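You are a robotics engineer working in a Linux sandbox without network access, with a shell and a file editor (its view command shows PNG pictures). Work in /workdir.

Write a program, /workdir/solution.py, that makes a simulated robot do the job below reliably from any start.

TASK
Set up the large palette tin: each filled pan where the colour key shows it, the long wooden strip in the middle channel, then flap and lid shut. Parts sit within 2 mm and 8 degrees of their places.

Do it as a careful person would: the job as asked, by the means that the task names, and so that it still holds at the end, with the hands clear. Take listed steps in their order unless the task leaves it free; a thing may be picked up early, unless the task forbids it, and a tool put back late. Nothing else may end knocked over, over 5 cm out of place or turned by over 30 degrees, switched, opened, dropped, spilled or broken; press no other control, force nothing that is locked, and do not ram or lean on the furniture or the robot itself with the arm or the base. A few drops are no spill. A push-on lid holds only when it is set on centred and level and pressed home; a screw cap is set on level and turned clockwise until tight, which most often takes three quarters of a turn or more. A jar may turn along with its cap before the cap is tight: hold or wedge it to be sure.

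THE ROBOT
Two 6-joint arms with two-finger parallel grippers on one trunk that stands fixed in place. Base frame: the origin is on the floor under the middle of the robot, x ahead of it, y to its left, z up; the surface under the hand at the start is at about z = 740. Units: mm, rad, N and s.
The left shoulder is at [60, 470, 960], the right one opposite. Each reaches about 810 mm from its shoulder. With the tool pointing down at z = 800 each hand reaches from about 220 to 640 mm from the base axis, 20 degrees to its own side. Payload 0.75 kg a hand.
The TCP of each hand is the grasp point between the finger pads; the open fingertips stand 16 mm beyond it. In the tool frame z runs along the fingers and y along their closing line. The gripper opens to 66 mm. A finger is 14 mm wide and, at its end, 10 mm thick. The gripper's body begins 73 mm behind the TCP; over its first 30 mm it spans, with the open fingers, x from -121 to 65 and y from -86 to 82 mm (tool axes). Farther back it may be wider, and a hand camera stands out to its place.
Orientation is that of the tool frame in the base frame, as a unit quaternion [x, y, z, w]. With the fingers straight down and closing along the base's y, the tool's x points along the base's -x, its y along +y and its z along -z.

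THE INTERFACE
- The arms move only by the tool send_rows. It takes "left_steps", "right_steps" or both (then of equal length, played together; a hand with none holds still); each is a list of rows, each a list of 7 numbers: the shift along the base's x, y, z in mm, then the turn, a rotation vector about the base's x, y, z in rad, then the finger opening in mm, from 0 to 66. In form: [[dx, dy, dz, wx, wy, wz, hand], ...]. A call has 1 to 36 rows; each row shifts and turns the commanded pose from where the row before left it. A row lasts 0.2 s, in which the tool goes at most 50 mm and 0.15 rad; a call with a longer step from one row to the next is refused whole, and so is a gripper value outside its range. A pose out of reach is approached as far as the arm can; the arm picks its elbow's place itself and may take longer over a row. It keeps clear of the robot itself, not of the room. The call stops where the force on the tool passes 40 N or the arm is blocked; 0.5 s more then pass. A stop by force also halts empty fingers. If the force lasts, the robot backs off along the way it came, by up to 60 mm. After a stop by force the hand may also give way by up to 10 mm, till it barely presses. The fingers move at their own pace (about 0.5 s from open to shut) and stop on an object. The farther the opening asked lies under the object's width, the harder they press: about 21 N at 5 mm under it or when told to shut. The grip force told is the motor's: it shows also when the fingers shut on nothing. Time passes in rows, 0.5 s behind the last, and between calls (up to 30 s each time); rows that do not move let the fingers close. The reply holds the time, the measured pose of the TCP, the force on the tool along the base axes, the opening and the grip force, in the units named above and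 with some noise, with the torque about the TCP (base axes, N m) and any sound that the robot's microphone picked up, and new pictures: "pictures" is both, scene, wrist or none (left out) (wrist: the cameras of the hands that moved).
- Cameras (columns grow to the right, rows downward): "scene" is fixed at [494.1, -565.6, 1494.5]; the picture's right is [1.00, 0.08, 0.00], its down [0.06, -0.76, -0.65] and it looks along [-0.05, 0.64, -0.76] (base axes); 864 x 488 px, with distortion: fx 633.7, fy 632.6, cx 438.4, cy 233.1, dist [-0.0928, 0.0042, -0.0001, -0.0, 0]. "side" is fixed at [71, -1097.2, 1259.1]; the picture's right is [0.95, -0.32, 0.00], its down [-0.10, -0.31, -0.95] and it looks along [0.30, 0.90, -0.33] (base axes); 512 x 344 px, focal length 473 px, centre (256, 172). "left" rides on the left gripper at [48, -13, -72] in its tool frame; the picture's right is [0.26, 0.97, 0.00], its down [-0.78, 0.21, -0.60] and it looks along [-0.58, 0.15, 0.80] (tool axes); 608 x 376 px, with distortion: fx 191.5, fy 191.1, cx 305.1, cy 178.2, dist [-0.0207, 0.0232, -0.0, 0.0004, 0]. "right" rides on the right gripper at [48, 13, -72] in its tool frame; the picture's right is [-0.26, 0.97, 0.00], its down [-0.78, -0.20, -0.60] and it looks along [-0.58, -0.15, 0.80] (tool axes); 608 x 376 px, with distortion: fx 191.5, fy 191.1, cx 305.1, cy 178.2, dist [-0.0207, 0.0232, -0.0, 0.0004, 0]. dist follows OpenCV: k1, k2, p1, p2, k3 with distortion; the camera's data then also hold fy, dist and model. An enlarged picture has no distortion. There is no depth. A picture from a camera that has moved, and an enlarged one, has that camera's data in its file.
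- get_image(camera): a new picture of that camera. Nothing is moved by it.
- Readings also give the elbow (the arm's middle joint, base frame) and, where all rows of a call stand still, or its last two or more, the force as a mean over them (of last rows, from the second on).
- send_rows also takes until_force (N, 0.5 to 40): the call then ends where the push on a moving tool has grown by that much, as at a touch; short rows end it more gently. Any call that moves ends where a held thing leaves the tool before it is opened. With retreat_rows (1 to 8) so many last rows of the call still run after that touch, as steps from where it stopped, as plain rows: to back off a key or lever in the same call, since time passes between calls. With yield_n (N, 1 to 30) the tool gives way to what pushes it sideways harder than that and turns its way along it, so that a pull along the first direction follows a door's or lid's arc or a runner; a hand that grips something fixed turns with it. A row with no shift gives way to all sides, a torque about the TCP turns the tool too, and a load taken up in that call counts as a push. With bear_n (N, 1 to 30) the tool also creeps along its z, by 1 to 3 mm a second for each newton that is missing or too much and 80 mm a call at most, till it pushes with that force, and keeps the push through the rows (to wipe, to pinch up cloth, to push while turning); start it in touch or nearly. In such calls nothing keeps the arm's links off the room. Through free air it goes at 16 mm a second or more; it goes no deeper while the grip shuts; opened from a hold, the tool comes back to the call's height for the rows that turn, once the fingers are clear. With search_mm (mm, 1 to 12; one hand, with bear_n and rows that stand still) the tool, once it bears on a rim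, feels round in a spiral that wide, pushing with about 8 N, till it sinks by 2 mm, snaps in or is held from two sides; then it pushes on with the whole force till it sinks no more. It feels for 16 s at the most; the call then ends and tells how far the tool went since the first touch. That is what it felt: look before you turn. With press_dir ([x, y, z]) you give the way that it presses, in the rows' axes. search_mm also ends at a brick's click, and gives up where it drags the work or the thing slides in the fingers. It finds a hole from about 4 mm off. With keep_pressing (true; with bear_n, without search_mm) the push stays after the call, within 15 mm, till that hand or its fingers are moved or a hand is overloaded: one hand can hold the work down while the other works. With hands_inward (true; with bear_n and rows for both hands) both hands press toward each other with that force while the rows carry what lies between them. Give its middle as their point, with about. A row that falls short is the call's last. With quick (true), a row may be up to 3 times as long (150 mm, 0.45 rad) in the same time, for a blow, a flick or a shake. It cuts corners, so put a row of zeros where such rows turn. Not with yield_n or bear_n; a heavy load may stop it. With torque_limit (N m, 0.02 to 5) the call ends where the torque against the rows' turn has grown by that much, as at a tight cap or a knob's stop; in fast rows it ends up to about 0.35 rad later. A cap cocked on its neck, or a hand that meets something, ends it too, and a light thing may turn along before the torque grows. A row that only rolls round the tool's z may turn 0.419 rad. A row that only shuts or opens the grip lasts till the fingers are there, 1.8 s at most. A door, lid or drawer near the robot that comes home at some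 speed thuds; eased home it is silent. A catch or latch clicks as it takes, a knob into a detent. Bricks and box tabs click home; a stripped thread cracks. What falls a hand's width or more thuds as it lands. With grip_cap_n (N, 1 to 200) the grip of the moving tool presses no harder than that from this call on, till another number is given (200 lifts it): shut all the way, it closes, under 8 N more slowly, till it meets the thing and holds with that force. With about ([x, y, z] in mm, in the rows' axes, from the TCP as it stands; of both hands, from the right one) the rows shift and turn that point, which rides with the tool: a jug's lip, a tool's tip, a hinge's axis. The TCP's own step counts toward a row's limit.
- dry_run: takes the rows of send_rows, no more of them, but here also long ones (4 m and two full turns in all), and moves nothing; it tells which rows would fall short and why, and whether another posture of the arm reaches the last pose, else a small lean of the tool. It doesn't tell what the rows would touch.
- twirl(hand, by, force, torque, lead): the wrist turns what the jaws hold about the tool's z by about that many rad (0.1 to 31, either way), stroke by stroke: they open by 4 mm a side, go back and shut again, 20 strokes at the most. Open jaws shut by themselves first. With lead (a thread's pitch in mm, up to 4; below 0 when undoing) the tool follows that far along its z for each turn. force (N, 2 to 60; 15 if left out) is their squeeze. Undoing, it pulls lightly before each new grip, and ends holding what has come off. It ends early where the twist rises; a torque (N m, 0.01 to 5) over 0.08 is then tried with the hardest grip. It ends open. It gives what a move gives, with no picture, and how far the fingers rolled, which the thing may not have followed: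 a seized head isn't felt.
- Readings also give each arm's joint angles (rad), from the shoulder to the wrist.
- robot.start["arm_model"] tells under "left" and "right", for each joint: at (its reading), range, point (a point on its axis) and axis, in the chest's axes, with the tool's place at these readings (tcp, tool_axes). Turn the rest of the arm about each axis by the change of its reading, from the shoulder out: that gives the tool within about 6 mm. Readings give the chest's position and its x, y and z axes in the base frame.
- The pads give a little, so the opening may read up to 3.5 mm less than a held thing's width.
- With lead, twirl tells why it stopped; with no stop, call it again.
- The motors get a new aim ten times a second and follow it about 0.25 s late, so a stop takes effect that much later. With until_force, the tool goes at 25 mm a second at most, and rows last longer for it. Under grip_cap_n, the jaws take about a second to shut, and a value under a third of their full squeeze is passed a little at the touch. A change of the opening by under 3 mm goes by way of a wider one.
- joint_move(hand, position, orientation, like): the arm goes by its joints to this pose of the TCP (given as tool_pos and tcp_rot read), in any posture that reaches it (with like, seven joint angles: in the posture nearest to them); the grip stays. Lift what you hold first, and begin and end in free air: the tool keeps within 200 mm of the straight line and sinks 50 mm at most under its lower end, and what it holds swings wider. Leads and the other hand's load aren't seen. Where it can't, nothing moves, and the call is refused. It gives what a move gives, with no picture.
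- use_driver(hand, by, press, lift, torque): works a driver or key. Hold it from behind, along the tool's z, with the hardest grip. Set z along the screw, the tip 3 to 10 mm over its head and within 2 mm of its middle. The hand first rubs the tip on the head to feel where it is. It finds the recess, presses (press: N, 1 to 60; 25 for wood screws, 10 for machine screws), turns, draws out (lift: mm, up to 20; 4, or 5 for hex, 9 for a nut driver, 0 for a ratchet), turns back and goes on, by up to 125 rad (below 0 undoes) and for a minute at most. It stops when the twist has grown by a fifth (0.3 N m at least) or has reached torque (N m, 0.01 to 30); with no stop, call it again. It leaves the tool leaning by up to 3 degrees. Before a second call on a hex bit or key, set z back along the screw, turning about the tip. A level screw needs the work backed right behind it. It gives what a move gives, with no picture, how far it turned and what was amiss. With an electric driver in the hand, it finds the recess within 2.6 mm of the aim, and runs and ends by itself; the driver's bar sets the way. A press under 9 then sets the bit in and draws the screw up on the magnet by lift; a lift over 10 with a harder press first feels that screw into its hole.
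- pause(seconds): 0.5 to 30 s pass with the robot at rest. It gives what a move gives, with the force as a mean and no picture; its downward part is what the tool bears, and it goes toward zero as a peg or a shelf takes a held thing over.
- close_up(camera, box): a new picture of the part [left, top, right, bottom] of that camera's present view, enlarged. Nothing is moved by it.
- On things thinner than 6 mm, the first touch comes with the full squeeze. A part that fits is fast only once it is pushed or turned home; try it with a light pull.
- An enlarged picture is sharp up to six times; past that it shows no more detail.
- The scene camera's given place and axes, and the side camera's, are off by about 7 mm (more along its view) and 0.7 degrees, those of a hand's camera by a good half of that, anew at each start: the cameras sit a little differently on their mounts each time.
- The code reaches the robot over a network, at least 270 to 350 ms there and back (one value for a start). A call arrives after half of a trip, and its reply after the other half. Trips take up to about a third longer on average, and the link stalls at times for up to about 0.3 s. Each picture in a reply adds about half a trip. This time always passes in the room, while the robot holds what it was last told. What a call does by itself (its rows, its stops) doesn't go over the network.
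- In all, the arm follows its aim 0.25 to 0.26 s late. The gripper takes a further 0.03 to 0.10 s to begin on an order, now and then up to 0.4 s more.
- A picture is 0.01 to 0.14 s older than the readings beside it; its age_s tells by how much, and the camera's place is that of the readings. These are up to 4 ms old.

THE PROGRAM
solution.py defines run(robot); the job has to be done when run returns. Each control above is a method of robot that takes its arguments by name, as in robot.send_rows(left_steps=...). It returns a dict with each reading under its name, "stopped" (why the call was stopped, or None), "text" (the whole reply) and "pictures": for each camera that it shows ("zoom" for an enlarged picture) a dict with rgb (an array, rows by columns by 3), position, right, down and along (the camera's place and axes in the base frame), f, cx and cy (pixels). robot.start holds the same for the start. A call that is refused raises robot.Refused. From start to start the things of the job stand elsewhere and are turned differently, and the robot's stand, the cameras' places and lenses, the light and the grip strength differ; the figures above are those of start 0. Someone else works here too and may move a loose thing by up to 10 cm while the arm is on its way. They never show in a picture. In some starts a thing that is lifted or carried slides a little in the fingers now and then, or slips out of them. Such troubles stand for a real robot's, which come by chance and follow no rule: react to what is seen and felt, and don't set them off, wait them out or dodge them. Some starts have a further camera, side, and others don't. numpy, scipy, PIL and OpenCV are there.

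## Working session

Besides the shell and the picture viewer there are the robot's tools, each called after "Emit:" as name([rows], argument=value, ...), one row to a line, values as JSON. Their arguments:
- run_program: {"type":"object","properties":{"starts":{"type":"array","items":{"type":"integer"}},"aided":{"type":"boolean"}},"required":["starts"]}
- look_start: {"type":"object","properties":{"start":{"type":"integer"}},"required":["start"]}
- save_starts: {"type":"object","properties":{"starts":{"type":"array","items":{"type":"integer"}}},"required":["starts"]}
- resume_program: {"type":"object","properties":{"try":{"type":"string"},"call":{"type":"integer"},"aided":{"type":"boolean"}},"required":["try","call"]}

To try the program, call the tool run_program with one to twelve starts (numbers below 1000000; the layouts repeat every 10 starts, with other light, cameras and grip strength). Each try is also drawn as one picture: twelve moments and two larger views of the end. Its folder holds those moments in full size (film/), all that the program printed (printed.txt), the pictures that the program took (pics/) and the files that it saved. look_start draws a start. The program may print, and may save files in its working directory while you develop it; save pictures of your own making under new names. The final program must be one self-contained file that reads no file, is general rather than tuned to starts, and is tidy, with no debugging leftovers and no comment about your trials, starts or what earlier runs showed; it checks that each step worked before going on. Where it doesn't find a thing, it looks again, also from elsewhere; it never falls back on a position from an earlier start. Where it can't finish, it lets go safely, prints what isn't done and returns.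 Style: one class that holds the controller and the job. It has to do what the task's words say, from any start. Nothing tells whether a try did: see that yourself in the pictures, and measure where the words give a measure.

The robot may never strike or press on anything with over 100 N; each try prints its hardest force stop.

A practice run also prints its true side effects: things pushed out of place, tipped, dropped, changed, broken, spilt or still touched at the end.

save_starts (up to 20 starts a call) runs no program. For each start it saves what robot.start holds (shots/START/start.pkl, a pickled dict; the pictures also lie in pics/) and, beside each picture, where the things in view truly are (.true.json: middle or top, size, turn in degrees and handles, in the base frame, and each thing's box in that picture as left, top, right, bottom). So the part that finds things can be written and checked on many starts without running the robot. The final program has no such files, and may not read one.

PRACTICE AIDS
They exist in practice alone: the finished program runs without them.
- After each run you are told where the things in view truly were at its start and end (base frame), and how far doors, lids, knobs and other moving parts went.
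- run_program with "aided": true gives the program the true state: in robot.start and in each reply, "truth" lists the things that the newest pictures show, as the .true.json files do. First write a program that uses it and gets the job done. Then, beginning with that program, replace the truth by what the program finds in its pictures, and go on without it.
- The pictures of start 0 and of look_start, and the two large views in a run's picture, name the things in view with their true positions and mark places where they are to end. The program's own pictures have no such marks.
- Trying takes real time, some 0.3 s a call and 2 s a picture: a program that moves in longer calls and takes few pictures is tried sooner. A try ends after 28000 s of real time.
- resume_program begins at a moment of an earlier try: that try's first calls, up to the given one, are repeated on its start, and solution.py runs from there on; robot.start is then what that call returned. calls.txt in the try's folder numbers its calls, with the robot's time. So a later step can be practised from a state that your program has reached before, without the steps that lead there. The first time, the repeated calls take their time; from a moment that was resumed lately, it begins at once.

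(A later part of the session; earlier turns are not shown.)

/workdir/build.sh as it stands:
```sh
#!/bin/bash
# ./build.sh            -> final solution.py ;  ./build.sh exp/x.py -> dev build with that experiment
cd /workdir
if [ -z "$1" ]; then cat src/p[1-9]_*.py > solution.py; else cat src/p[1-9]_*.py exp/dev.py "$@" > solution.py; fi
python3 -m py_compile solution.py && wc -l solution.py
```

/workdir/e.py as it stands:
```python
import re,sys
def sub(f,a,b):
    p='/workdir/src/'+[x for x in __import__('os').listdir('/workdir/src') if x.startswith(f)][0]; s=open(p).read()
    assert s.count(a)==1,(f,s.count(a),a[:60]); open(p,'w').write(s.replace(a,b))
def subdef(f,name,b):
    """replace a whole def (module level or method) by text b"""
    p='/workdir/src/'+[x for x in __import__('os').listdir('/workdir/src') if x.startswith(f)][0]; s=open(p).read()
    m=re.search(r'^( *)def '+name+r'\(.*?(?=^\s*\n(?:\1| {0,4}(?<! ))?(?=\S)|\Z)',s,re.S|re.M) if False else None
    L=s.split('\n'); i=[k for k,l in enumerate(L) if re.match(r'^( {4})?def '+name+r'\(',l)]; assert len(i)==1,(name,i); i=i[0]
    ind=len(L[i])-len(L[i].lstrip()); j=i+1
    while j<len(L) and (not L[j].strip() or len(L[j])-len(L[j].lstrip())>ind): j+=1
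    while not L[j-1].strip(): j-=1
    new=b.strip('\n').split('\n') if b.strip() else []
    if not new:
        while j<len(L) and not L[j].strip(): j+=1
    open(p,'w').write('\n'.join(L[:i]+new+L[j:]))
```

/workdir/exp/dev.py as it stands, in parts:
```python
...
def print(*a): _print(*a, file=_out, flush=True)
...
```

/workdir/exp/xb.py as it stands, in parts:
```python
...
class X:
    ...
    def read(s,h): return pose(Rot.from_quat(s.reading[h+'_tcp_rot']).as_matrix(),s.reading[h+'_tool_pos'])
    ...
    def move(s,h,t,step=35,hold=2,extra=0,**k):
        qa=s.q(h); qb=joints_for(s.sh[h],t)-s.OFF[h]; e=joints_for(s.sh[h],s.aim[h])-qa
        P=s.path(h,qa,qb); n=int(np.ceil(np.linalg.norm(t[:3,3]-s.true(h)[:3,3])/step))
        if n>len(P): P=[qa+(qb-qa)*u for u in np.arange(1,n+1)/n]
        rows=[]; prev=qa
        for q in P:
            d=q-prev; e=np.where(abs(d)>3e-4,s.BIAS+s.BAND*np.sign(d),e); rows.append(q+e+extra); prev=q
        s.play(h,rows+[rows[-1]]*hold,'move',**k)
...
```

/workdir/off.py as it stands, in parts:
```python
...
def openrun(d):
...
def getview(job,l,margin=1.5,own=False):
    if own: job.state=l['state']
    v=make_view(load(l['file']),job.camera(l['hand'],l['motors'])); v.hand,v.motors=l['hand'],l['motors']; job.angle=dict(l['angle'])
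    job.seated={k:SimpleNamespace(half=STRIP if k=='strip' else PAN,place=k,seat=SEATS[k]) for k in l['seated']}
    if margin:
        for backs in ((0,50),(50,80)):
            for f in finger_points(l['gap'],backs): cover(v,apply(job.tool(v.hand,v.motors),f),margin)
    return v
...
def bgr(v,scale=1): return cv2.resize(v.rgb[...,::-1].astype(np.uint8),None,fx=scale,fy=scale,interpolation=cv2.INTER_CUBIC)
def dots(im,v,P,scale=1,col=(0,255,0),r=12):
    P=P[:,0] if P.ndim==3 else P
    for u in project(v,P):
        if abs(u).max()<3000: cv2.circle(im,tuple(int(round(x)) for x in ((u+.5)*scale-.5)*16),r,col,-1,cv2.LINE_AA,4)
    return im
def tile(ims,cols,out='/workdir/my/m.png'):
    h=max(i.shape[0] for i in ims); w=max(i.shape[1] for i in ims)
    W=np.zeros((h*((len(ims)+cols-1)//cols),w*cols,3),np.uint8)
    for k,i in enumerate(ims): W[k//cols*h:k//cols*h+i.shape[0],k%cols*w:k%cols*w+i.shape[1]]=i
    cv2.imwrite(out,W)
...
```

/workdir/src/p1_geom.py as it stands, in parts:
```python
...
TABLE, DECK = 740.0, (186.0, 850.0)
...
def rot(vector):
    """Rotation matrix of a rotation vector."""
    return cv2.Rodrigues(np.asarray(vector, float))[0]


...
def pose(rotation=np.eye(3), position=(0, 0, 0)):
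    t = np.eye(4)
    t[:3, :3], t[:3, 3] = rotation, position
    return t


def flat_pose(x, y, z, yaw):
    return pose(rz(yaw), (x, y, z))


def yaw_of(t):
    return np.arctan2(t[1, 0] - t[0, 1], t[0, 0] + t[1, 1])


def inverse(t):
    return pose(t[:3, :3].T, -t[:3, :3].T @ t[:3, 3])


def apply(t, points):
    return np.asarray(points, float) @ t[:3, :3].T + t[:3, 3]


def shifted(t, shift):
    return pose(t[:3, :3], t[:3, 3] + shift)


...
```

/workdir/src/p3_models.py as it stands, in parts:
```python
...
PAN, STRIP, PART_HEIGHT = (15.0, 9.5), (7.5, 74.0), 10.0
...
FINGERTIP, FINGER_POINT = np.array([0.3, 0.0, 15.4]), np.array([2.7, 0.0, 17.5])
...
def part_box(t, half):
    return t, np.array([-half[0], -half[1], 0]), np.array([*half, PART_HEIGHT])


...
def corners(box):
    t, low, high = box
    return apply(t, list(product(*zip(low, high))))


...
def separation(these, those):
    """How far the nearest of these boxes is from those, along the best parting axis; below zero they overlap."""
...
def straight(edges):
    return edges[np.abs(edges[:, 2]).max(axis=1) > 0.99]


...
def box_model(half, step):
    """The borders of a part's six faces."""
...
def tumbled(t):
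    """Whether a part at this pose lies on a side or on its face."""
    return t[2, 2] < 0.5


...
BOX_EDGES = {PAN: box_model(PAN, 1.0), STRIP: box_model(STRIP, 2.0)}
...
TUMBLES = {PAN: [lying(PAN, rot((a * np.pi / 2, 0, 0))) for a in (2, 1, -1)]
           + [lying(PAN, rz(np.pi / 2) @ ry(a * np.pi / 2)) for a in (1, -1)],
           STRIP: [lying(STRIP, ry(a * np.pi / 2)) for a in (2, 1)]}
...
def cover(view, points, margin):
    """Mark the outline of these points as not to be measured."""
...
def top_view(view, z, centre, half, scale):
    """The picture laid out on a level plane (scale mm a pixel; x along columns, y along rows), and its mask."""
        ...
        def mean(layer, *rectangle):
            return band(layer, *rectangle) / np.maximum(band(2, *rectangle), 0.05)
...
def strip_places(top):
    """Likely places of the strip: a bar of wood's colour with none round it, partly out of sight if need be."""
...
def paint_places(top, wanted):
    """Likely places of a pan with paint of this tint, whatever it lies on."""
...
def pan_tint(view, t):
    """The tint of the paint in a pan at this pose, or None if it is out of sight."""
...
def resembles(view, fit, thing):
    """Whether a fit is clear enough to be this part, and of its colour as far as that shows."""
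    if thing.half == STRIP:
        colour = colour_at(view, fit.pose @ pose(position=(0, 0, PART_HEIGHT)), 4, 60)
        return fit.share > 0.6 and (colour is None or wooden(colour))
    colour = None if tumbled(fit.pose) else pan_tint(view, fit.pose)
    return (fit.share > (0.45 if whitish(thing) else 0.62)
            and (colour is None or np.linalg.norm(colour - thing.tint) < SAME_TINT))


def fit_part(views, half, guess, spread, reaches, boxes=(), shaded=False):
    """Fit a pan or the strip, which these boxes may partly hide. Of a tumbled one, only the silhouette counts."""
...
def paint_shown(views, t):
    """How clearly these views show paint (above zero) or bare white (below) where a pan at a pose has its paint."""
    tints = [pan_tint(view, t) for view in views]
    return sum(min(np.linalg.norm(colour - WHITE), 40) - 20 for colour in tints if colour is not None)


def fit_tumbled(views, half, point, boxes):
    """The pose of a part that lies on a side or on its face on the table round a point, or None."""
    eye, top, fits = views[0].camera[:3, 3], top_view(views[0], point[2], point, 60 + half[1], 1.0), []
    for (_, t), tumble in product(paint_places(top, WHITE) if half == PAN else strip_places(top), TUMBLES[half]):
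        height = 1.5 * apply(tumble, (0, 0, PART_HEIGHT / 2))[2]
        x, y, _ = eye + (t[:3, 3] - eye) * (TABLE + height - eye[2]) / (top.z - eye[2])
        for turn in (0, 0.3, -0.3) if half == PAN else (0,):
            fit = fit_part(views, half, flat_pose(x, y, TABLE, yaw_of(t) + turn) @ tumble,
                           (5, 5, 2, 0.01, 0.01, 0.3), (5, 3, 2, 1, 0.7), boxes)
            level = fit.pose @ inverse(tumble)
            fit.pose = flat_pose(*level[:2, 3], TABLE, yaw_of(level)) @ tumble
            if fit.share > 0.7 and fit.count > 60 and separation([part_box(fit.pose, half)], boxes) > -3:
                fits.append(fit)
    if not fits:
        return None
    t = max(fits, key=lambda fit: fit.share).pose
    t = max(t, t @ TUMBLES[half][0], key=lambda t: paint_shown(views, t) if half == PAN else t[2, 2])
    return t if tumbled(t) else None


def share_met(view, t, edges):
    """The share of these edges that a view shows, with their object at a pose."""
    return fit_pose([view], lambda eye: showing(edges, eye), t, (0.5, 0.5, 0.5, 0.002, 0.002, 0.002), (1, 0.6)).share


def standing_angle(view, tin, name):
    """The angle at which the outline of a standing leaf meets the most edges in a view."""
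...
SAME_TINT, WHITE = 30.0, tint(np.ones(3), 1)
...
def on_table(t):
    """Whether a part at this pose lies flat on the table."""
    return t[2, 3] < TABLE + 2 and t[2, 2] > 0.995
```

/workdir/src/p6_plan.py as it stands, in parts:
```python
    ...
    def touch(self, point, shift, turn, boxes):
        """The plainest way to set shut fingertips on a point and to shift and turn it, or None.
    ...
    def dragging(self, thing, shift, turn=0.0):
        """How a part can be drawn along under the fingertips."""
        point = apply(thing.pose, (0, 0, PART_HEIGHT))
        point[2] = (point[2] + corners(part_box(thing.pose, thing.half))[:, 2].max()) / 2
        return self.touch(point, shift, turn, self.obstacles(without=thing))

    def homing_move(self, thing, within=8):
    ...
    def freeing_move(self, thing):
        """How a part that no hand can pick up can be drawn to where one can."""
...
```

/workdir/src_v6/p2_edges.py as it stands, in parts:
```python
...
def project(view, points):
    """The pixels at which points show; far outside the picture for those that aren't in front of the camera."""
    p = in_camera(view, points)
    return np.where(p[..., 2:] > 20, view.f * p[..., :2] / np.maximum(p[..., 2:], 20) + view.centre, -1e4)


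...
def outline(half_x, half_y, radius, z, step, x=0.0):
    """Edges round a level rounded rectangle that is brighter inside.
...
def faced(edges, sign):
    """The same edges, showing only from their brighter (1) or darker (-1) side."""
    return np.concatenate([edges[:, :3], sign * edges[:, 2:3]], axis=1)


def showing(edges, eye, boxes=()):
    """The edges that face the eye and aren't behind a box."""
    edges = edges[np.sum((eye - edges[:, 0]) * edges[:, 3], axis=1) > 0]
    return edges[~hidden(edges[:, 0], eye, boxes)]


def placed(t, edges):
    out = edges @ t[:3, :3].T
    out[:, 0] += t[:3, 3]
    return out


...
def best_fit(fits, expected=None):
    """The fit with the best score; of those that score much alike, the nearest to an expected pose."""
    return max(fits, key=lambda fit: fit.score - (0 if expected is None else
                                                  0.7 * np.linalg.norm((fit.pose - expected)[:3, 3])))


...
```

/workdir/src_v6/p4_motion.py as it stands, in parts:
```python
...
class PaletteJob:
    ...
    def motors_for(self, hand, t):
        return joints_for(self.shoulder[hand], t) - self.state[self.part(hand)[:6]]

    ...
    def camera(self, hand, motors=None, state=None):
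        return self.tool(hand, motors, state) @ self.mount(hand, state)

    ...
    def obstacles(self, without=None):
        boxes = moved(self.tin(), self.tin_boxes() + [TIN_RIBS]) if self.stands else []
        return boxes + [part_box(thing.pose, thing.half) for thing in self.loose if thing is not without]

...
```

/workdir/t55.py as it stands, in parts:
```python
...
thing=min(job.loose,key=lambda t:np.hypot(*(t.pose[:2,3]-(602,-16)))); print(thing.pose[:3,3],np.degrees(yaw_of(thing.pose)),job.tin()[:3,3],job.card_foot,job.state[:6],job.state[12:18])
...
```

View /workdir/my/m.png

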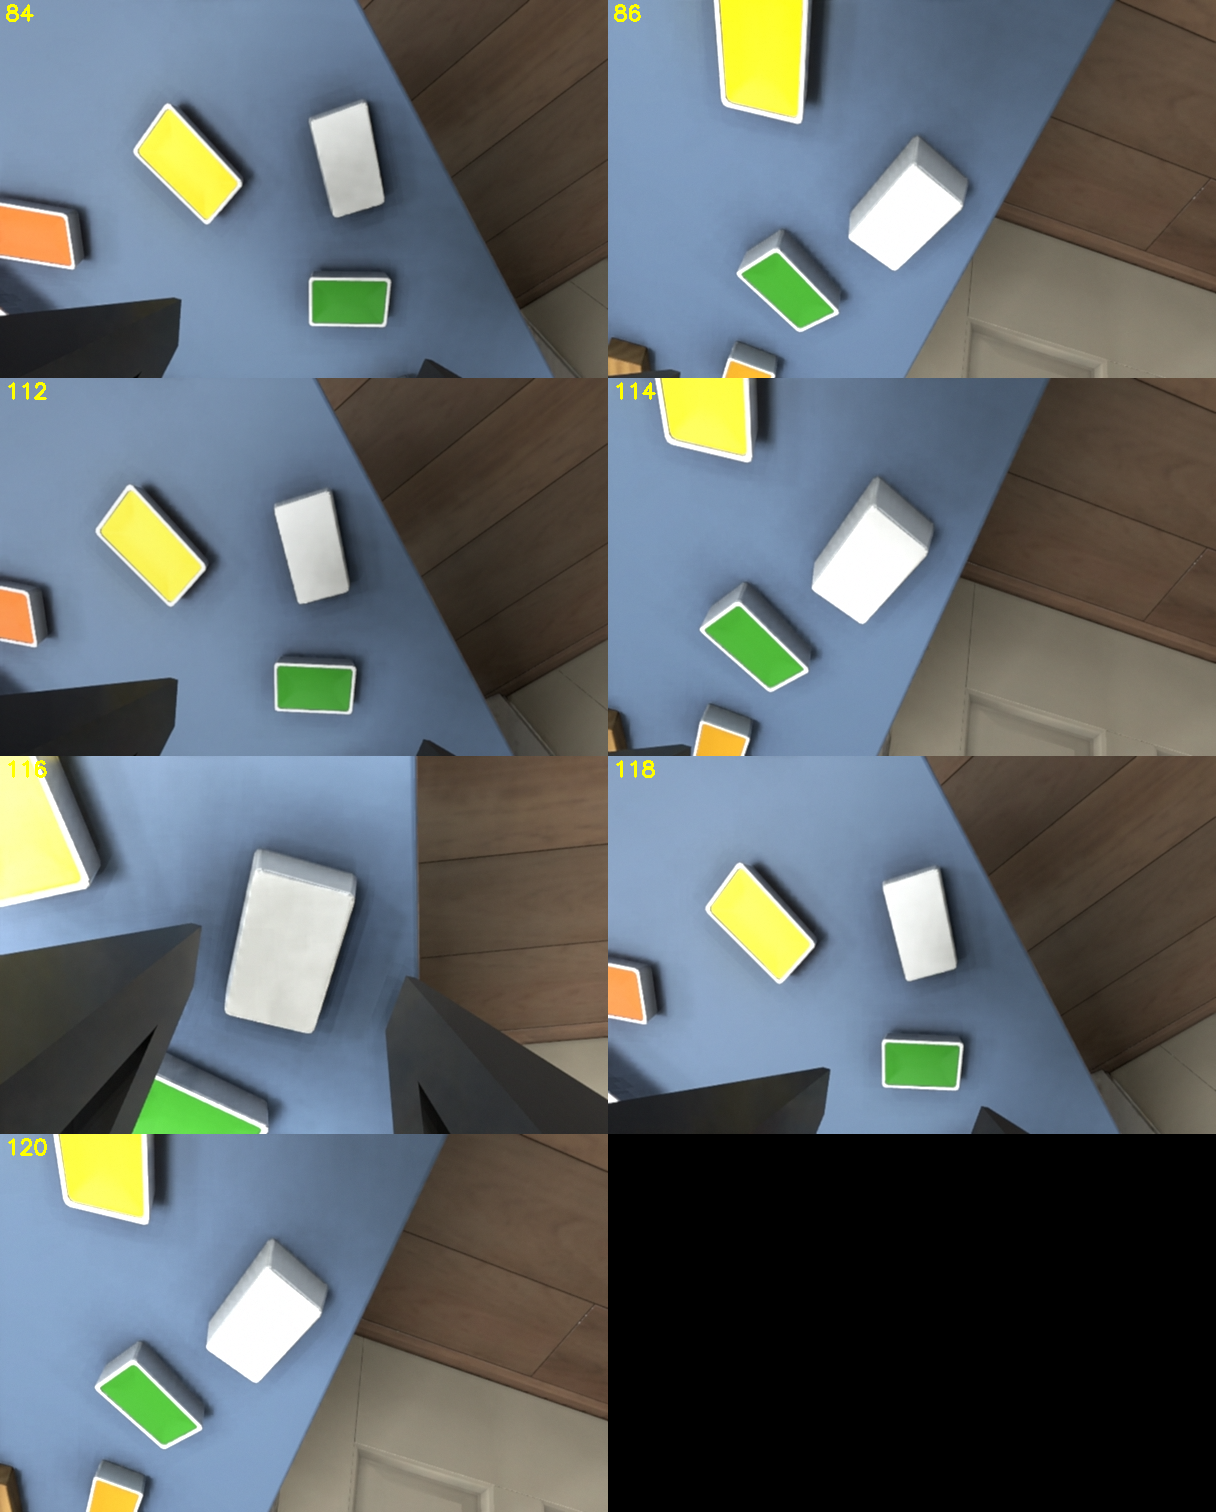

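```bash
cd /workdir && cat > t56.py <<'EOF'
from off import *
def case(run,ns,point,truth):
    job,L=openrun(run); views=[getview(job,l,1.5,True) for l in L if l['n'] in ns]; job.seated={}
    point=np.array([*point,754.]); half=PAN; boxes=job.obstacles()
    eye, top, fits = views[0].camera[:3, 3], top_view(views[0], point[2], point, 60 + half[1], 1.0), []
    print(run,ns,'truth',truth,[(round(r,2),t[:2,3].round(),round(np.degrees(yaw_of(t)))) for r,t in paint_places(top,WHITE)])
    for (_, t), (k,tumble) in product(paint_places(top, WHITE), enumerate(TUMBLES[half])):
        height = 1.5 * apply(tumble, (0, 0, PART_HEIGHT / 2))[2]
        x, y, _ = eye + (t[:3, 3] - eye) * (TABLE + height - eye[2]) / (top.z - eye[2])
        for turn in (0, 0.3, -0.3):
            fit = fit_part(views, half, flat_pose(x, y, TABLE, yaw_of(t) + turn) @ tumble,(5, 5, 2, 0.01, 0.01, 0.3), (5, 3, 2, 1, 0.7), boxes)
            fits.append((round(fit.share,2),fit.count,k,apply(fit.pose,(0,0,5)).round(1)))
    print('   ',sorted(fits,key=lambda f:-f[0])[:4]); r=fit_tumbled(views,half,point,boxes); print('    ->',None if r is None else (apply(r,(0,0,5)),r[:3,2]))
    return views
if __name__=='__main__':
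  case('032_start63',(84,86),(373,85),(381,95,'down'))
  case('032_start63',(112,114),(378,95),(381,95,'down'))
  case('032_start63',(118,120),(378,95),(381,95,'down'))
  case('032_start61',(100,102),(259,60),(261,52,'side'))
  case('031_start50',(66,68),(241,-8),(255,-10,'side'))
  case('031_start53',(183,185),(294,51),(296,55,'end'))
  case('031_start53',(107,109),(306,27),(318,24,'side'))
EOF
python3 t56.py; sed -n 1,165p src/p2_edges.py
```

```text
032_start63 (84, 86) truth (381, 95, 'down') [(np.float32(0.64), array([375.,  95.]), 160), (np.float32(0.18), array([347.,  36.]), 70), (np.float32(0.18), array([320.,  22.]), 0), (np.float32(0.17), array([317.,  30.]), 170)]
    [(np.float64(0.5), np.int64(99), 3, array([370.2,  93.8, 755.7])), (np.float64(0.49), np.int64(98), 4, array([370.2,  93.8, 755.7])), (np.float64(0.48), np.int64(95), 0, array([377.5,  95.4, 744.5])), (np.float64(0.47), np.int64(94), 0, array([377.5,  95.4, 744.5]))]
    -> None
032_start63 (112, 114) truth (381, 95, 'down') [(np.float32(0.67), array([376.,  95.]), 160), (np.float32(0.21), array([323.,  63.]), 140), (np.float32(0.2), array([343.,  37.]), 120), (np.float32(0.19), array([321.,  52.]), 160)]
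    [(np.float64(0.79), np.int64(158), 0, array([378. ,  95.7, 742.8])), (np.float64(0.78), np.int64(155), 0, array([377.9,  95.6, 742.9])), (np.float64(0.73), np.int64(146), 0, array([377.9,  95.7, 742.8])), (np.float64(0.28), np.int64(55), 2, array([378.1,  95.4, 746.4]))]
    -> (array([377.85,  95.85, 745.  ]), array([ 0.,  0., -1.]))
032_start63 (118, 120) truth (381, 95, 'down') [(np.float32(0.68), array([377.,  96.]), 160), (np.float32(0.21), array([323.,  63.]), 140), (np.float32(0.2), array([343.,  37.]), 120), (np.float32(0.19), array([321.,  52.]), 160)]
    [(np.float64(0.5), np.int64(99), 0, array([377.9,  95.8, 743.8])), (np.float64(0.5), np.int64(99), 0, array([377.9,  95.8, 743.9])), (np.float64(0.5), np.int64(99), 0, array([377.9,  95.8, 743.8])), (np.float64(0.26), np.int64(52), 3, array([376.1,  94. , 757.1]))]
    -> None
032_start61 (100, 102) truth (261, 52, 'side') [(np.float32(0.66), array([316.,  -0.]), 0), (np.float32(0.61), array([315.,  13.]), 20), (np.float32(0.6), array([314.,  29.]), 40), (np.float32(0.49), array([307.,   5.]), 70)]
    [(np.float64(0.44), np.int64(26), 0, array([319.8,  -5.2, 745.8])), (np.float64(0.42), np.int64(37), 0, array([314.8,   2.1, 745.4])), (np.float64(0.41), np.int64(25), 0, array([319.8,  -5.3, 745.8])), (np.float64(0.34), np.int64(37), 2, array([310.2,   0.8, 750. ]))]
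    -> None
031_start50 (66, 68) truth (255, -10, 'side') [(np.float32(0.68), array([299., -62.]), 10), (np.float32(0.57), array([298., -48.]), 30), (np.float32(0.44), array([249.,  -8.]), 80), (np.float32(0.43), array([292., -54.]), 100)]
    [(np.float64(0.87), np.int64(174), 1, array([249.6,  -7.7, 748.6])), (np.float64(0.87), np.int64(174), 2, array([249.6,  -7.7, 748.6])), (np.float64(0.87), np.int64(174), 2, array([249.6,  -7.7, 748.6])), (np.float64(0.86), np.int64(173), 1, array([249.6,  -7.7, 748.6]))]
    -> (array([249.66,  -7.71, 749.5 ]), array([-1.  , -0.07, -0.  ]))
031_start53 (183, 185) truth (296, 55, 'end') [(np.float32(0.41), array([293.,  54.]), 10), (np.float32(0.23), array([308.,  -4.]), 90), (np.float32(0.18), array([334.,  13.]), 150), (np.float32(0.17), array([280.,  -7.]), 50)]
    [(np.float64(0.68), np.int64(136), 3, array([292.2,  56.4, 755. ])), (np.float64(0.68), np.int64(137), 3, array([292.2,  56.4, 755. ])), (np.float64(0.68), np.int64(136), 3, array([292.2,  56.4, 755. ])), (np.float64(0.68), np.int64(136), 4, array([292.2,  56.4, 755. ]))]
    -> None
031_start53 (107, 109) truth (318, 24, 'side') [(np.float32(0.59), array([339., -38.]), 160), (np.float32(0.53), array([350., -37.]), 170), (np.float32(0.43), array([315.,  23.]), 50), (np.float32(0.31), array([331., -35.]), 40)]
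    [(np.float64(0.8), np.int64(159), 1, array([314.5,  23.6, 748.9])), (np.float64(0.8), np.int64(160), 1, array([314.5,  23.6, 748.9])), (np.float64(0.8), np.int64(159), 2, array([314.5,  23.6, 748.9])), (np.float64(0.8), np.int64(161), 2, array([314.5,  23.6, 748.9]))]
    -> (array([314.53,  23.6 , 749.5 ]), array([-0.77,  0.64,  0.  ]))


def make_view(picture, camera):
    """An enlarged (distortion-free) picture from a camera at this pose, prepared for measuring."""
    rgb = np.asarray(picture["rgb"], np.float32)
    soft = cv2.GaussianBlur(rgb, (0, 0), 0.7)
    return SimpleNamespace(rgb=rgb, pale=soft.min(axis=2), warm=np.maximum(soft[..., 0] - soft[..., 2] + 25, 0),
                           lit=np.minimum(soft.max(axis=2), 120), free=np.ones(rgb.shape[:2], np.uint8),
                           camera=camera, f=picture["f"], centre=np.array([picture["cx"], picture["cy"]]) - 0.5)


def in_camera(view, points):
    return (points - view.camera[:3, 3]) @ view.camera[:3, :3]


def project(view, points):
    """The pixels at which points show; far outside the picture for those that aren't in front of the camera."""
    p = in_camera(view, points)
    return np.where(p[..., 2:] > 20, view.f * p[..., :2] / np.maximum(p[..., 2:], 20) + view.centre, -1e4)


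def sample(image, pixels, nearest=False):
    """Values of an image at pixels (rows x columns x 2); zero outside it."""
    return cv2.remap(image, pixels.astype(np.float32), None, cv2.INTER_NEAREST if nearest else cv2.INTER_LINEAR)


def in_sight(view, points):
    """Which points show in the part of the picture that may be measured."""
    pixels = project(view, points)
    if not pixels.size:
        return np.zeros(0, bool)
    return sample(view.free, pixels.reshape(-1, *pixels.shape[-2:]), nearest=True).reshape(pixels.shape[:-1]) > 0


def outline(half_x, half_y, radius, z, step, x=0.0):
    """Edges round a level rounded rectangle that is brighter inside.

    An edge is four vectors: a point, its tangent, the way to the brighter side and the side it shows from.
    """
    rows = []
    for side in range(4):
        a, b = (half_x, half_y) if side % 2 == 0 else (half_y, half_x)
        count = max(1, round(2 * (b - radius) / step))
        part = [(a, s * (b - radius), 0.0) for s in (np.arange(count) * 2 + 1) / count - 1]
        count = round(radius * np.pi / 2 / step)
        part += [(a - radius + radius * np.cos(t), b - radius + radius * np.sin(t), t)
                 for t in (np.arange(count) + 0.5) * np.pi / 2 / max(count, 1)]
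        for u, v, t in part:
            outward = rz(side * np.pi / 2 + t)
            rows.append([rz(side * np.pi / 2) @ (u, v, z) + (x, 0, 0), outward[:, 1], -outward[:, 0], UP])
    return np.array(rows)


def segment(start, end, bright, step, face=UP):
    """Edges along a straight line."""
    start, end = np.asarray(start, float), np.asarray(end, float)
    count = max(1, round(np.linalg.norm(end - start) / step))
    rows = np.empty((count, 4, 3))
    rows[:, 0] = start + np.outer((np.arange(count) + 0.5) / count, end - start)
    rows[:, 1], rows[:, 2], rows[:, 3] = unit(end - start), bright, face
    return rows


def flipped(edges):
    """The same edges, brighter on the other side."""
    return edges * np.array([1, 1, -1, 1])[:, None]


def faced(edges, sign):
    """The same edges, showing only from their brighter (1) or darker (-1) side."""
    return np.concatenate([edges[:, :3], sign * edges[:, 2:3]], axis=1)


def showing(edges, eye, boxes=()):
    """The edges that face the eye and aren't behind a box."""
    edges = edges[np.sum((eye - edges[:, 0]) * edges[:, 3], axis=1) > 0]
    return edges[~hidden(edges[:, 0], eye, boxes)]


def placed(t, edges):
    out = edges @ t[:3, :3].T
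    out[:, 0] += t[:3, 3]
    return out


def hidden(points, eye, boxes):
    """Which points lie behind one of the boxes (pose, low corner, high corner), seen from the eye."""
    out = np.zeros(len(points), bool)
    for t, low, high in boxes:
        back = inverse(t)
        start = apply(back, eye)
        ray = apply(back, points) - start
        ray[np.abs(ray) < 1e-9] = 1e-9
        a, b = (low - start) / ray, (high - start) / ray
        enter, leave = np.minimum(a, b).max(axis=1), np.maximum(a, b).min(axis=1)
        out |= (enter < leave) & (enter < 0.999) & (leave > 0)
    return out


def edge_slopes(view, edges, reach, channel):
    """Which edges are in view, their pixels and normals, and the picture's slope at each pixel across them."""
    points = edges[:, 0]
    pixels = project(view, points)
    along = project(view, points + 0.1 * edges[:, 1]) - pixels
    along /= np.linalg.norm(along, axis=1, keepdims=True) + 1e-9
    normal = along[:, ::-1] * (1, -1)
    normal *= np.sign(np.sum(normal * (project(view, points + 0.1 * edges[:, 2]) - pixels), axis=1, keepdims=True))
    line = pixels[:, None] + normal[:, None] * np.arange(-reach - 2, reach + 3)[:, None]
    values = sum(sample(getattr(view, channel), line + k * along[:, None]) for k in (-2, 0, 2)) / 3
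    slopes = (values[:, 2:] - values[:, :-2]) / (values[:, 2:] + values[:, :-2] + 40)
    return sample(view.free, line, nearest=True).all(axis=1), pixels, normal, slopes


def match_edges(view, edges, reach, channel):
    """The picture's edge nearest to each model edge: pixel, normal and slope (zero where there is none)."""
    usable, pixels, normal, slopes = edge_slopes(view, edges, reach, channel)
    middle, offsets = slopes[:, 1:-1], np.arange(-reach, reach + 1)
    crests = (middle >= slopes[:, :-2]) & (middle > slopes[:, 2:]) & (middle > 0.012)
    merit = np.where(crests, np.sqrt(np.abs(middle)), 0) * np.exp(-0.5 * (offsets / (0.8 * reach)) ** 2)
    best, row = merit.argmax(axis=1), np.arange(len(edges))
    before, peak, after = slopes[row, best], slopes[row, best + 1], slopes[row, best + 2]
    shift = offsets[best] + 0.5 * (before - after) / np.minimum(before - 2 * peak + after, -1e-6)
    found = usable & (merit[row, best] > 0)
    return usable, pixels + normal * np.where(found, shift, 0)[:, None], normal, np.where(found, peak, 0)


def fit_pose(views, edges_from, guess, spread, reaches, channel="pale"):
    """Refine an object's pose on its edges in these views.

    edges_from(eye) gives the edges that show from an eye in the object's frame. spread is the doubt in the
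    guess (mm and rad, object's axes); reaches are the search widths of the passes (mm). The fit tells the
    count and the share of the edges that were met, and a score that also weighs how clear they are.
    """
    t, prior = guess, np.diag(1 / np.asarray(spread, float) ** 2)
    for reach_mm in reaches:
        seen, terms = 0, []
        for view in views:
            edges = edges_from(apply(inverse(t), view.camera[:3, 3]))
            edges = edges[in_sight(view, apply(t, edges[:, 0]))]
            if len(edges) > 2:
                depth = np.median(in_camera(view, apply(t, edges[:, 0]))[:, 2])
                reach = int(np.clip(round(reach_mm * view.f / depth), 2, 40))
                usable, pixels, normal, slope = match_edges(view, placed(t, edges), reach, channel)
                seen, keep = seen + usable.sum(), slope > 0
                terms.append((view, edges[keep, 0], pixels[keep], normal[keep], slope[keep], reach))
        for _ in range(4):
            offset = np.r_[(t[:3, 3] - guess[:3, 3]) @ guess[:3, :3], rotvec(guess[:3, :3].T @ t[:3, :3])]
            information, pull, count, score = prior.copy(), -prior @ offset, 0, 0.0
            for view, points, pixels, normal, slope, reach in terms:
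                p = in_camera(view, apply(t, points))
                miss = np.sum((pixels - view.centre - view.f * p[:, :2] / p[:, 2:]) * normal, axis=1)
                across = np.c_[normal, -np.sum(normal * p[:, :2], axis=1) / p[:, 2]] * view.f / p[:, 2:]
                across = across @ view.camera[:3, :3].T @ t[:3, :3]
                jacobian = np.c_[across, np.cross(points, across)]
                w = np.minimum(slope / 0.08, 1) / (1 + (miss / (0.3 * reach)) ** 2) ** 2 / max(0.3 * reach, 1) ** 2
                information += jacobian.T @ (jacobian * w[:, None])
                pull += jacobian.T @ (w * miss)
                met = np.abs(miss) < np.maximum(max(1.2, 0.25 * reach), 0.35 * view.f / p[:, 2])
                count, score = count + met.sum(), score + np.sqrt(slope[met]).sum()
            step = np.linalg.solve(information, pull)
            t = t @ pose(rot(step[3:]), step[:3])
    return SimpleNamespace(pose=t, count=count, share=count / max(seen, 1), score=score,
                           information=information - prior)
```

```bash
cd /workdir && grep -n "BOX_EDGES\|def box_model" -A9 src/p3_models.py | sed -n 1,34p; cat > t57.py <<'EOF'
from off import *
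ims=[]
for run,n,c,yaw,k in (('032_start63',116,(377.8,95.8),160,0),('031_start53',71,(391.5,3.6),3,1),('031_start53',211,(291.4,56.4),5,3)):
    job,L=openrun(run); v=[getview(job,l,1.5,True) for l in L if l['n']==n][0]
    at=flat_pose(*c,740,np.radians(yaw))@TUMBLES[PAN][k]
    fit = best_fit((fit_part([v], PAN, shifted(at, (x, y, 0)), (6, 6, 0.1, .02, .02, 0.15),(4, 2.5, 1.2)) for x, y in product((0, -4, 4), repeat=2)), at)
    fit = fit_part([v], PAN, fit.pose, (2, 2, 0.3, .02, .02, 0.05), (1.2, 0.6, 0.6)); print(fit.share,fit.count)
    E=showing(faced(showing(BOX_EDGES[PAN],apply(inverse(fit.pose),v.camera[:3,3])),1),apply(inverse(fit.pose),v.camera[:3,3]))
    im=dots(bgr(v,2),v,placed(fit.pose,E),2,(0,0,255),24); u=(project(v,apply(fit.pose,[(0,0,5)]))[0]*2).astype(int)
    ims.append(im[max(0,u[1]-250):u[1]+250,max(0,u[0]-280):u[0]+280])
tile(ims,3)
EOF
python3 t57.py
```

```text
139:def box_model(half, step):
140-    """The borders of a part's six faces."""
141-    edges = []
142-    for quarters in ((0, 0, 0), (2, 0, 0), (1, 0, 0), (-1, 0, 0), (0, 1, 0), (0, -1, 0)):
143-        turn = rot(np.multiply(quarters, np.pi / 2))
144-        x, y, z = (*half, PART_HEIGHT / 2) @ np.abs(turn)
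145-        edges.append(placed(pose(turn, (0, 0, PART_HEIGHT / 2)), outline(x - 0.15, y - 0.15, 1.2, z - 0.15, step)))
146-    return straight(np.concatenate(edges))
147-
148-
--
195:BOX_EDGES = {PAN: box_model(PAN, 1.0), STRIP: box_model(STRIP, 2.0)}
196-# The wrong ways in which a part can lie, on its face first.
197-TUMBLES = {PAN: [lying(PAN, rot((a * np.pi / 2, 0, 0))) for a in (2, 1, -1)]
198-           + [lying(PAN, rz(np.pi / 2) @ ry(a * np.pi / 2)) for a in (1, -1)],
199-           STRIP: [lying(STRIP, ry(a * np.pi / 2)) for a in (2, 1)]}
200-RIMS = {half: np.concatenate([outline(*half, 0.5, z, 6)[:, 0] for z in (0, PART_HEIGHT)]) for half in (PAN, STRIP)}
201-TIN_BODY = (np.eye(4), np.array([-52, -83, 0]), np.array([52, 83, RIM]))
202-*TIN_WALLS, TIN_RIBS = tray(*TIN_BODY[1:], 2, 6.5)
203-LID_TRAY = tray(LEAVES["lid"].low, LEAVES["lid"].high, 1.5, 8.0)
204-# Points on the gripper's body: the finger rail, its housing, the camera, the box opposite to it, the wrist.
--
405:        return showing(faced(showing(BOX_EDGES[half], eye), 1), eye, near)
406-
407-    near = [box for box in moved(inverse(guess), boxes) if distance_to(box, RIMS[half]) < 25]
408-    if tumbled(guess):
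409-        spread = (np.reshape(spread, (2, 3)) @ np.abs(guess[:3, :3])).ravel()
410-    return fit_pose(views, edges_from, guess, spread, reaches, "pale" if half == PAN else "warm")
411-
412-
413-def paint_shown(views, t):
414-    """How clearly these views show paint (above zero) or bare white (below) where a pan at a pose has its paint."""
0.5 50
0.61 61
0.64 64
```

View /workdir/my/m.png

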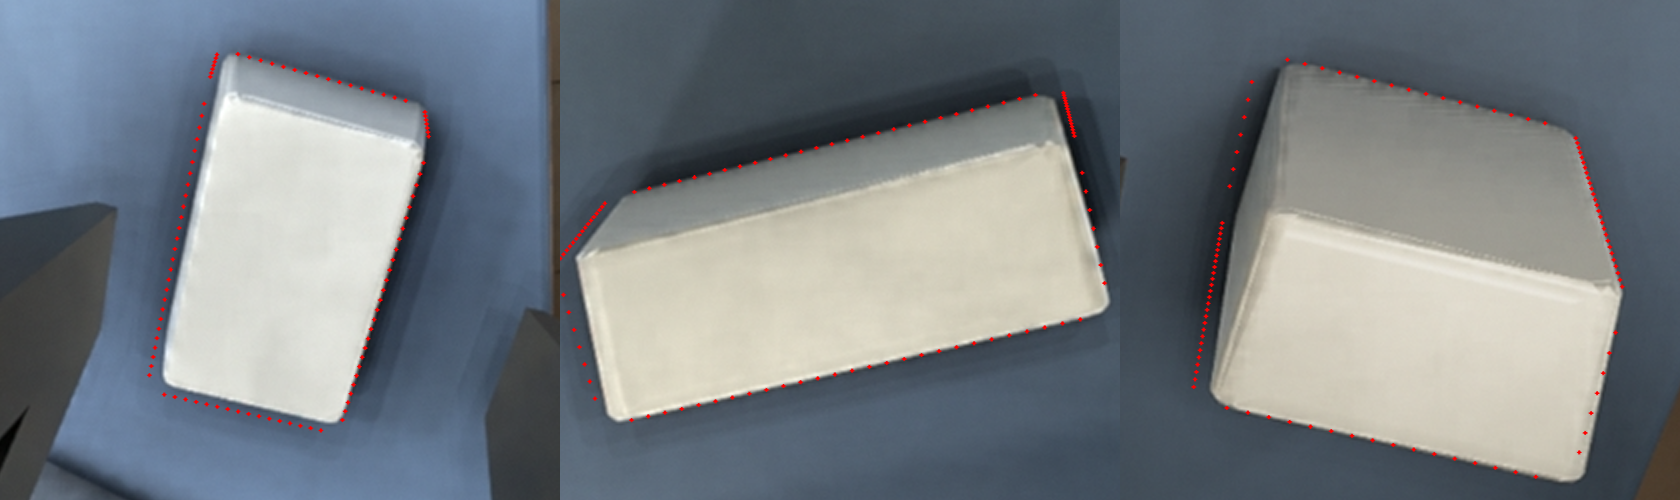

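```bash
cd /workdir && cat > /tmp/ed.py <<'EOF'
exec(open('/workdir/e.py').read())
subdef('p3','box_model','''def box_model(half, step, taper=0.0):
    """The borders of the six faces of a part whose sides draw in by so much toward its bottom."""
    edges = []
    for quarters in ((0, 0, 0), (2, 0, 0), (1, 0, 0), (-1, 0, 0), (0, 1, 0), (0, -1, 0)):
        turn = rot(np.multiply(quarters, np.pi / 2))
        x, y, z = (*half, PART_HEIGHT / 2) @ np.abs(turn)
        edges.append(placed(pose(turn, (0, 0, PART_HEIGHT / 2)), outline(x - 0.15, y - 0.15, 1.2, z - 0.15, step)))
    edges = straight(np.concatenate(edges))
    edges[:, 0, :2] *= 1 - taper * (1 - edges[:, 0, 2:] / PART_HEIGHT) / half
    return edges
''')
sub('p3','box_model(PAN, 1.0)','box_model(PAN, 1.0, 0.8)')
subdef('p3','fit_tumbled','''def fit_tumbled(views, half, point, boxes):
    """The pose of a part that lies on a side or on its face on the table round a point, or None."""
    def least_share(fit):
        return min(fit_part([view], half, fit.pose, (2, 2, 1, 0.02, 0.02, 0.05), (2, 1, 0.7), boxes).share
                   for view in views)

    beside = SimpleNamespace(**{**vars(views[0]), "free": views[0].free.copy()})
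    for box in boxes:
        cover(beside, corners(box), 0)
    eye, top, fits = beside.camera[:3, 3], top_view(beside, point[2], point, 60 + half[1], 1.0), []
    for (_, t), tumble in product(paint_places(top, WHITE) if half == PAN else strip_places(top), TUMBLES[half]):
        height = 1.5 * apply(tumble, (0, 0, PART_HEIGHT / 2))[2]
        x, y, _ = eye + (t[:3, 3] - eye) * (TABLE + height - eye[2]) / (top.z - eye[2])
        for turn in (0, 0.3, -0.3) if half == PAN else (0,):
            fit = fit_part(views, half, flat_pose(x, y, TABLE, yaw_of(t) + turn) @ tumble,
                           (5, 5, 2, 0.01, 0.01, 0.3), (5, 3, 2, 1.5), boxes)
            level = fit.pose @ inverse(tumble)
            fit.pose = flat_pose(*level[:2, 3], TABLE, yaw_of(level)) @ tumble
            if fit.share > 0.35 and fit.count > 50 and separation([part_box(fit.pose, half)], boxes) > -3:
                fits.append(fit)
    fit = max(fits, key=least_share, default=None)
    if fit is None or least_share(fit) < 0.65:
        return None
    t = max(fit.pose, fit.pose @ TUMBLES[half][0], key=lambda t: paint_shown(views, t) if half == PAN else t[2, 2])
    return t if tumbled(t) else None
''')
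sub('p6','''        point = apply(thing.pose, (0, 0, PART_HEIGHT))
        point[2] = (point[2] + corners(part_box(thing.pose, thing.half))[:, 2].max()) / 2
        return self.touch(point, shift, turn, self.obstacles(without=thing))
''','''        boxes, highest = self.obstacles(without=thing), corners(part_box(thing.pose, thing.half))[:, 2].max()
        points = apply(thing.pose, [(share * thing.half[0], 0, PART_HEIGHT) for share in (0, 0.5, -0.5)])
        points[:, 2] = (points[:, 2] + highest) / 2
        moves = [self.touch(points[0], shift, turn, boxes)]
        if on_table(thing.pose) and (moves[0] is None or moves[0].cost > 4):
            moves += [self.touch(point, shift, turn, boxes) for point in points[1:]]
        return min(filter(None, moves), key=lambda move: move.cost, default=None)
''')
sub('p6','"""How a part can be drawn along under the fingertips."""','"""How a part can be drawn along under the fingertips: by its middle, or by an end if that is hard to reach."""')
EOF
python3 /tmp/ed.py; python3 t57.py; sed -i 's/^    print(run,ns,.truth.,truth,.*$/    print(run,ns,truth)/' t56.py; time python3 t56.py | cut -c1-220 | sed 's/np.float64//g;s/np.int64//g;s/array//g'; cat >> t55.py <<'EOF'
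m=job.freeing_move(thing); print('MOVE',m.name,m.cost,apply(m.first,FINGERTIP),(m.last-m.first)[:3,3],job.motors_for(m.hand,m.first))
EOF
for k in 64 74; do python3 t55.py 032_start$k | tail -1; done
```

```text
0.67 67
1.0 100
1.0 100
032_start63 (84, 86) (381, 95, 'down')
    [((0.78), (155), 0, ([376.8,  95.9, 745.7])), ((0.76), (153), 0, ([376.8,  95.8, 745.8])), ((0.75), (150), 0, ([376.8,  95.8, 745.8])), (
    -> None
032_start63 (112, 114) (381, 95, 'down')
    [((0.73), (146), 0, ([377.8,  96. , 743.8])), ((0.73), (146), 0, ([377.8,  96. , 743.8])), ((0.73), (146), 0, ([377.8,  96. , 743.8])), (
    -> None
032_start63 (118, 120) (381, 95, 'down')
    [((0.78), (156), 0, ([377.1,  96.2, 745.2])), ((0.77), (154), 0, ([377.1,  96.2, 745.2])), ((0.76), (153), 0, ([377.1,  96.2, 745.2])), (
    -> None
032_start61 (100, 102) (261, 52, 'side')
    [((0.44), (39), 0, ([314.8,   2. , 745.2])), ((0.37), (22), 0, ([320.1,  -3.1, 745.3])), ((0.34), (21), 0, ([320.1,  -5.7, 745. ])), ((0.
    -> (([262.8 ,  53.68, 749.5 ]), ([-0.73,  0.69, -0.  ]))
031_start50 (66, 68) (255, -10, 'side')
    [((0.81), (162), 1, ([249.3,  -7.7, 748.7])), ((0.8), (161), 1, ([249.3,  -7.8, 748.7])), ((0.78), (157), 1, ([249.3,  -7.3, 748.7])), ((
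    -> (([249.06,  -7.69, 749.5 ]), ([-1.  , -0.07, -0.  ]))
031_start53 (183, 185) (296, 55, 'end')
    [((0.88), (177), 3, ([291.5,  56.2, 755.3])), ((0.88), (177), 3, ([291.4,  56.2, 755.3])), ((0.88), (177), 3, ([291.5,  56.2, 755.3])), (
    -> (([291.43,  56.17, 755.  ]), ([-0.06,  1.  ,  0.  ]))
031_start53 (107, 109) (318, 24, 'side')
    [((0.98), (195), 1, ([314.5,  23.5, 748.8])), ((0.98), (195), 1, ([314.5,  23.5, 748.8])), ((0.98), (195), 1, ([314.5,  23.5, 748.8])), (
    -> (([314.4,  23.6, 749.5]), ([-0.77,  0.64, -0.  ]))
MOVE ('right', 2, 0.68) 2.5646133283268333 [600.91  -4.92 754.4 ] [  0. -90.   0.] [ 0.71  1.15  0.79  0.04  0.57 -0.12]
MOVE ('right', 2, 0.68) 2.646572943574676 [602.08  -5.51 754.4 ] [  0. -90.   0.] [ 0.71  1.16  0.78  0.04  0.57 -0.13]
real	0m13.408s
user	0m13.495s
sys	0m0.148s
```

```bash
cd /workdir && cat > /tmp/ed.py <<'EOF'
exec(open('/workdir/e.py').read())
sub('p3','''    edges[:, 0, :2] *= 1 - taper * (1 - edges[:, 0, 2:] / PART_HEIGHT) / half
''','''    edges[:, 0, :2] *= 1 - taper * (1 - edges[:, 0, 2:] / PART_HEIGHT) / half
    edges[:, 2:, 2] += taper / PART_HEIGHT * np.linalg.norm(edges[:, 2:, :2], axis=2) * (1, -1)
''')
EOF
python3 /tmp/ed.py; sed -i "s/^for run,n,c,yaw,k in (.*$/for run,n,c,yaw,k in (('032_start63',116,(377.8,95.8),160,0),('032_start63',112,(377.8,95.8),160,0),('032_start63',114,(377.8,95.8),160,0)):/" t57.py; python3 t57.py;  python3 t56.py | grep -v "^    \[" | cut -c1-220 | sed 's/np.float64//g;s/np.int64//g;s/array//g'
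```

```text
1.0 100
0.75 75
0.99 99
032_start63 (84, 86) (381, 95, 'down')
    -> None
032_start63 (112, 114) (381, 95, 'down')
    -> None
032_start63 (118, 120) (381, 95, 'down')
    -> None
032_start61 (100, 102) (261, 52, 'side')
    -> (([262.8 ,  53.68, 749.5 ]), ([-0.73,  0.69, -0.  ]))
031_start50 (66, 68) (255, -10, 'side')
    -> (([249.17,  -7.97, 749.5 ]), ([-1.  , -0.06,  0.  ]))
031_start53 (183, 185) (296, 55, 'end')
    -> (([291.43,  56.2 , 755.  ]), ([-0.06,  1.  ,  0.  ]))
031_start53 (107, 109) (318, 24, 'side')
    -> (([314.4,  23.6, 749.5]), ([-0.77,  0.64, -0.  ]))
```

```bash
cd /workdir && grep -n "^WHITE\|^SAME_TINT" -B1 src/p3_models.py; cat > t58.py <<'EOF'
from off import *
for ns in ((84,86),(112,114),(118,120)):
    job,L=openrun('032_start63'); views=[getview(job,l,1.5,True) for l in L if l['n'] in ns]
    fit=fit_part(views,PAN,flat_pose(377.5,95.8,740,np.radians(160))@TUMBLES[PAN][0],(5, 5, 2, 0.01, 0.01, 0.3), (5, 3, 2, 1.5))
    print([round(fit_part([view], PAN, fit.pose, (2, 2, 1, 0.02, 0.02, 0.05), (2, 1, 0.7)).share,2) for view in views],[pan_tint(v,fit.pose@TUMBLES[PAN][0]) for v in views])
print(job.key)
EOF
python3 t58.py
```

```text
481-# How far apart two measurements of one paint's tint may lie, and the tint of a pan's bare plastic.
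482:SAME_TINT, WHITE = 30.0, tint(np.ones(3), 1)
[np.float64(0.43), np.float64(0.99)] [array([56.25, -0.02,  1.12]), array([66.24,  0.66,  0.78])]
[np.float64(0.5), np.float64(0.99)] [array([62.76,  0.06,  2.48]), array([70.,  0.,  0.])]
[np.float64(0.43), np.float64(1.0)] [array([59.41, -0.61,  1.17]), array([64.27,  0.58,  0.48])]
{0: array([ 42.25, -30.77, -10.69]), 1: array([ 33.7 , -39.53,  37.55]), 2: array([25.18, 15.72, 21.52]), 3: array([51.65,  3.12, 27.03]), 4: array([35.79, -0.97, -3.41]), 5: array([15.33,  0.44, -1.61]), 6: array([65.88, -0.08,  0.23]), 7: array([ 63.01, -10.38,  86.66]), 8: array([46.44, 11.61, 59.41]), 9: array([45.63, 43.61, 62.38]), 10: array([33.68, 61.84, 40.34]), 11: array([ 46.7 ,  55.66, -11.08]), 12: array([ 29.02,  42.55, -46.3 ]), 13: array([ 27.82,  26.69, -61.62])}
```

```bash
cd /workdir && cat > /tmp/ed.py <<'EOF'
exec(open('/workdir/e.py').read())
sub('p3','''    def least_share(fit):
        return min(fit_part([view], half, fit.pose, (2, 2, 1, 0.02, 0.02, 0.05), (2, 1, 0.7), boxes).share
                   for view in views)
''','''    def share(fit):
        return np.mean([fit_part([view], half, fit.pose, (2, 2, 1, 0.02, 0.02, 0.05), (2, 1, 0.7), boxes).share
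                        for view in views])
''')
sub('p3','''    fit = max(fits, key=least_share, default=None)
    if fit is None or least_share(fit) < 0.65:''','''    fit = max(fits, key=share, default=None)
    if fit is None or share(fit) < 0.65:''')
sub('p3','''    colour = None if tumbled(fit.pose) else pan_tint(view, fit.pose)
    return''','''    if tumbled(fit.pose):
        return fit.share > 0.4
    colour = pan_tint(view, fit.pose)
    return''')
EOF
python3 /tmp/ed.py; python3 t56.py | grep -v "^    \[" | cut -c1-220 | sed 's/np.float64//g;s/np.int64//g;s/array//g' | grep -- "->"; ./build.sh exp/y7.py exp/z3.py
```

```text
    -> (([377.93,  96.33, 745.  ]), ([ 0.,  0., -1.]))
    -> (([377.44,  95.88, 745.  ]), ([ 0.,  0., -1.]))
    -> (([377.92,  96.36, 745.  ]), ([ 0.,  0., -1.]))
    -> (([262.79,  53.66, 749.5 ]), ([-0.73,  0.69, -0.  ]))
    -> (([249.07,  -7.93, 749.5 ]), ([-1.  , -0.08, -0.  ]))
    -> (([291.43,  56.2 , 755.  ]), ([-0.06,  1.  ,  0.  ]))
    -> (([314.4,  23.6, 749.5]), ([-0.77,  0.64, -0.  ]))
2411 solution.py
```

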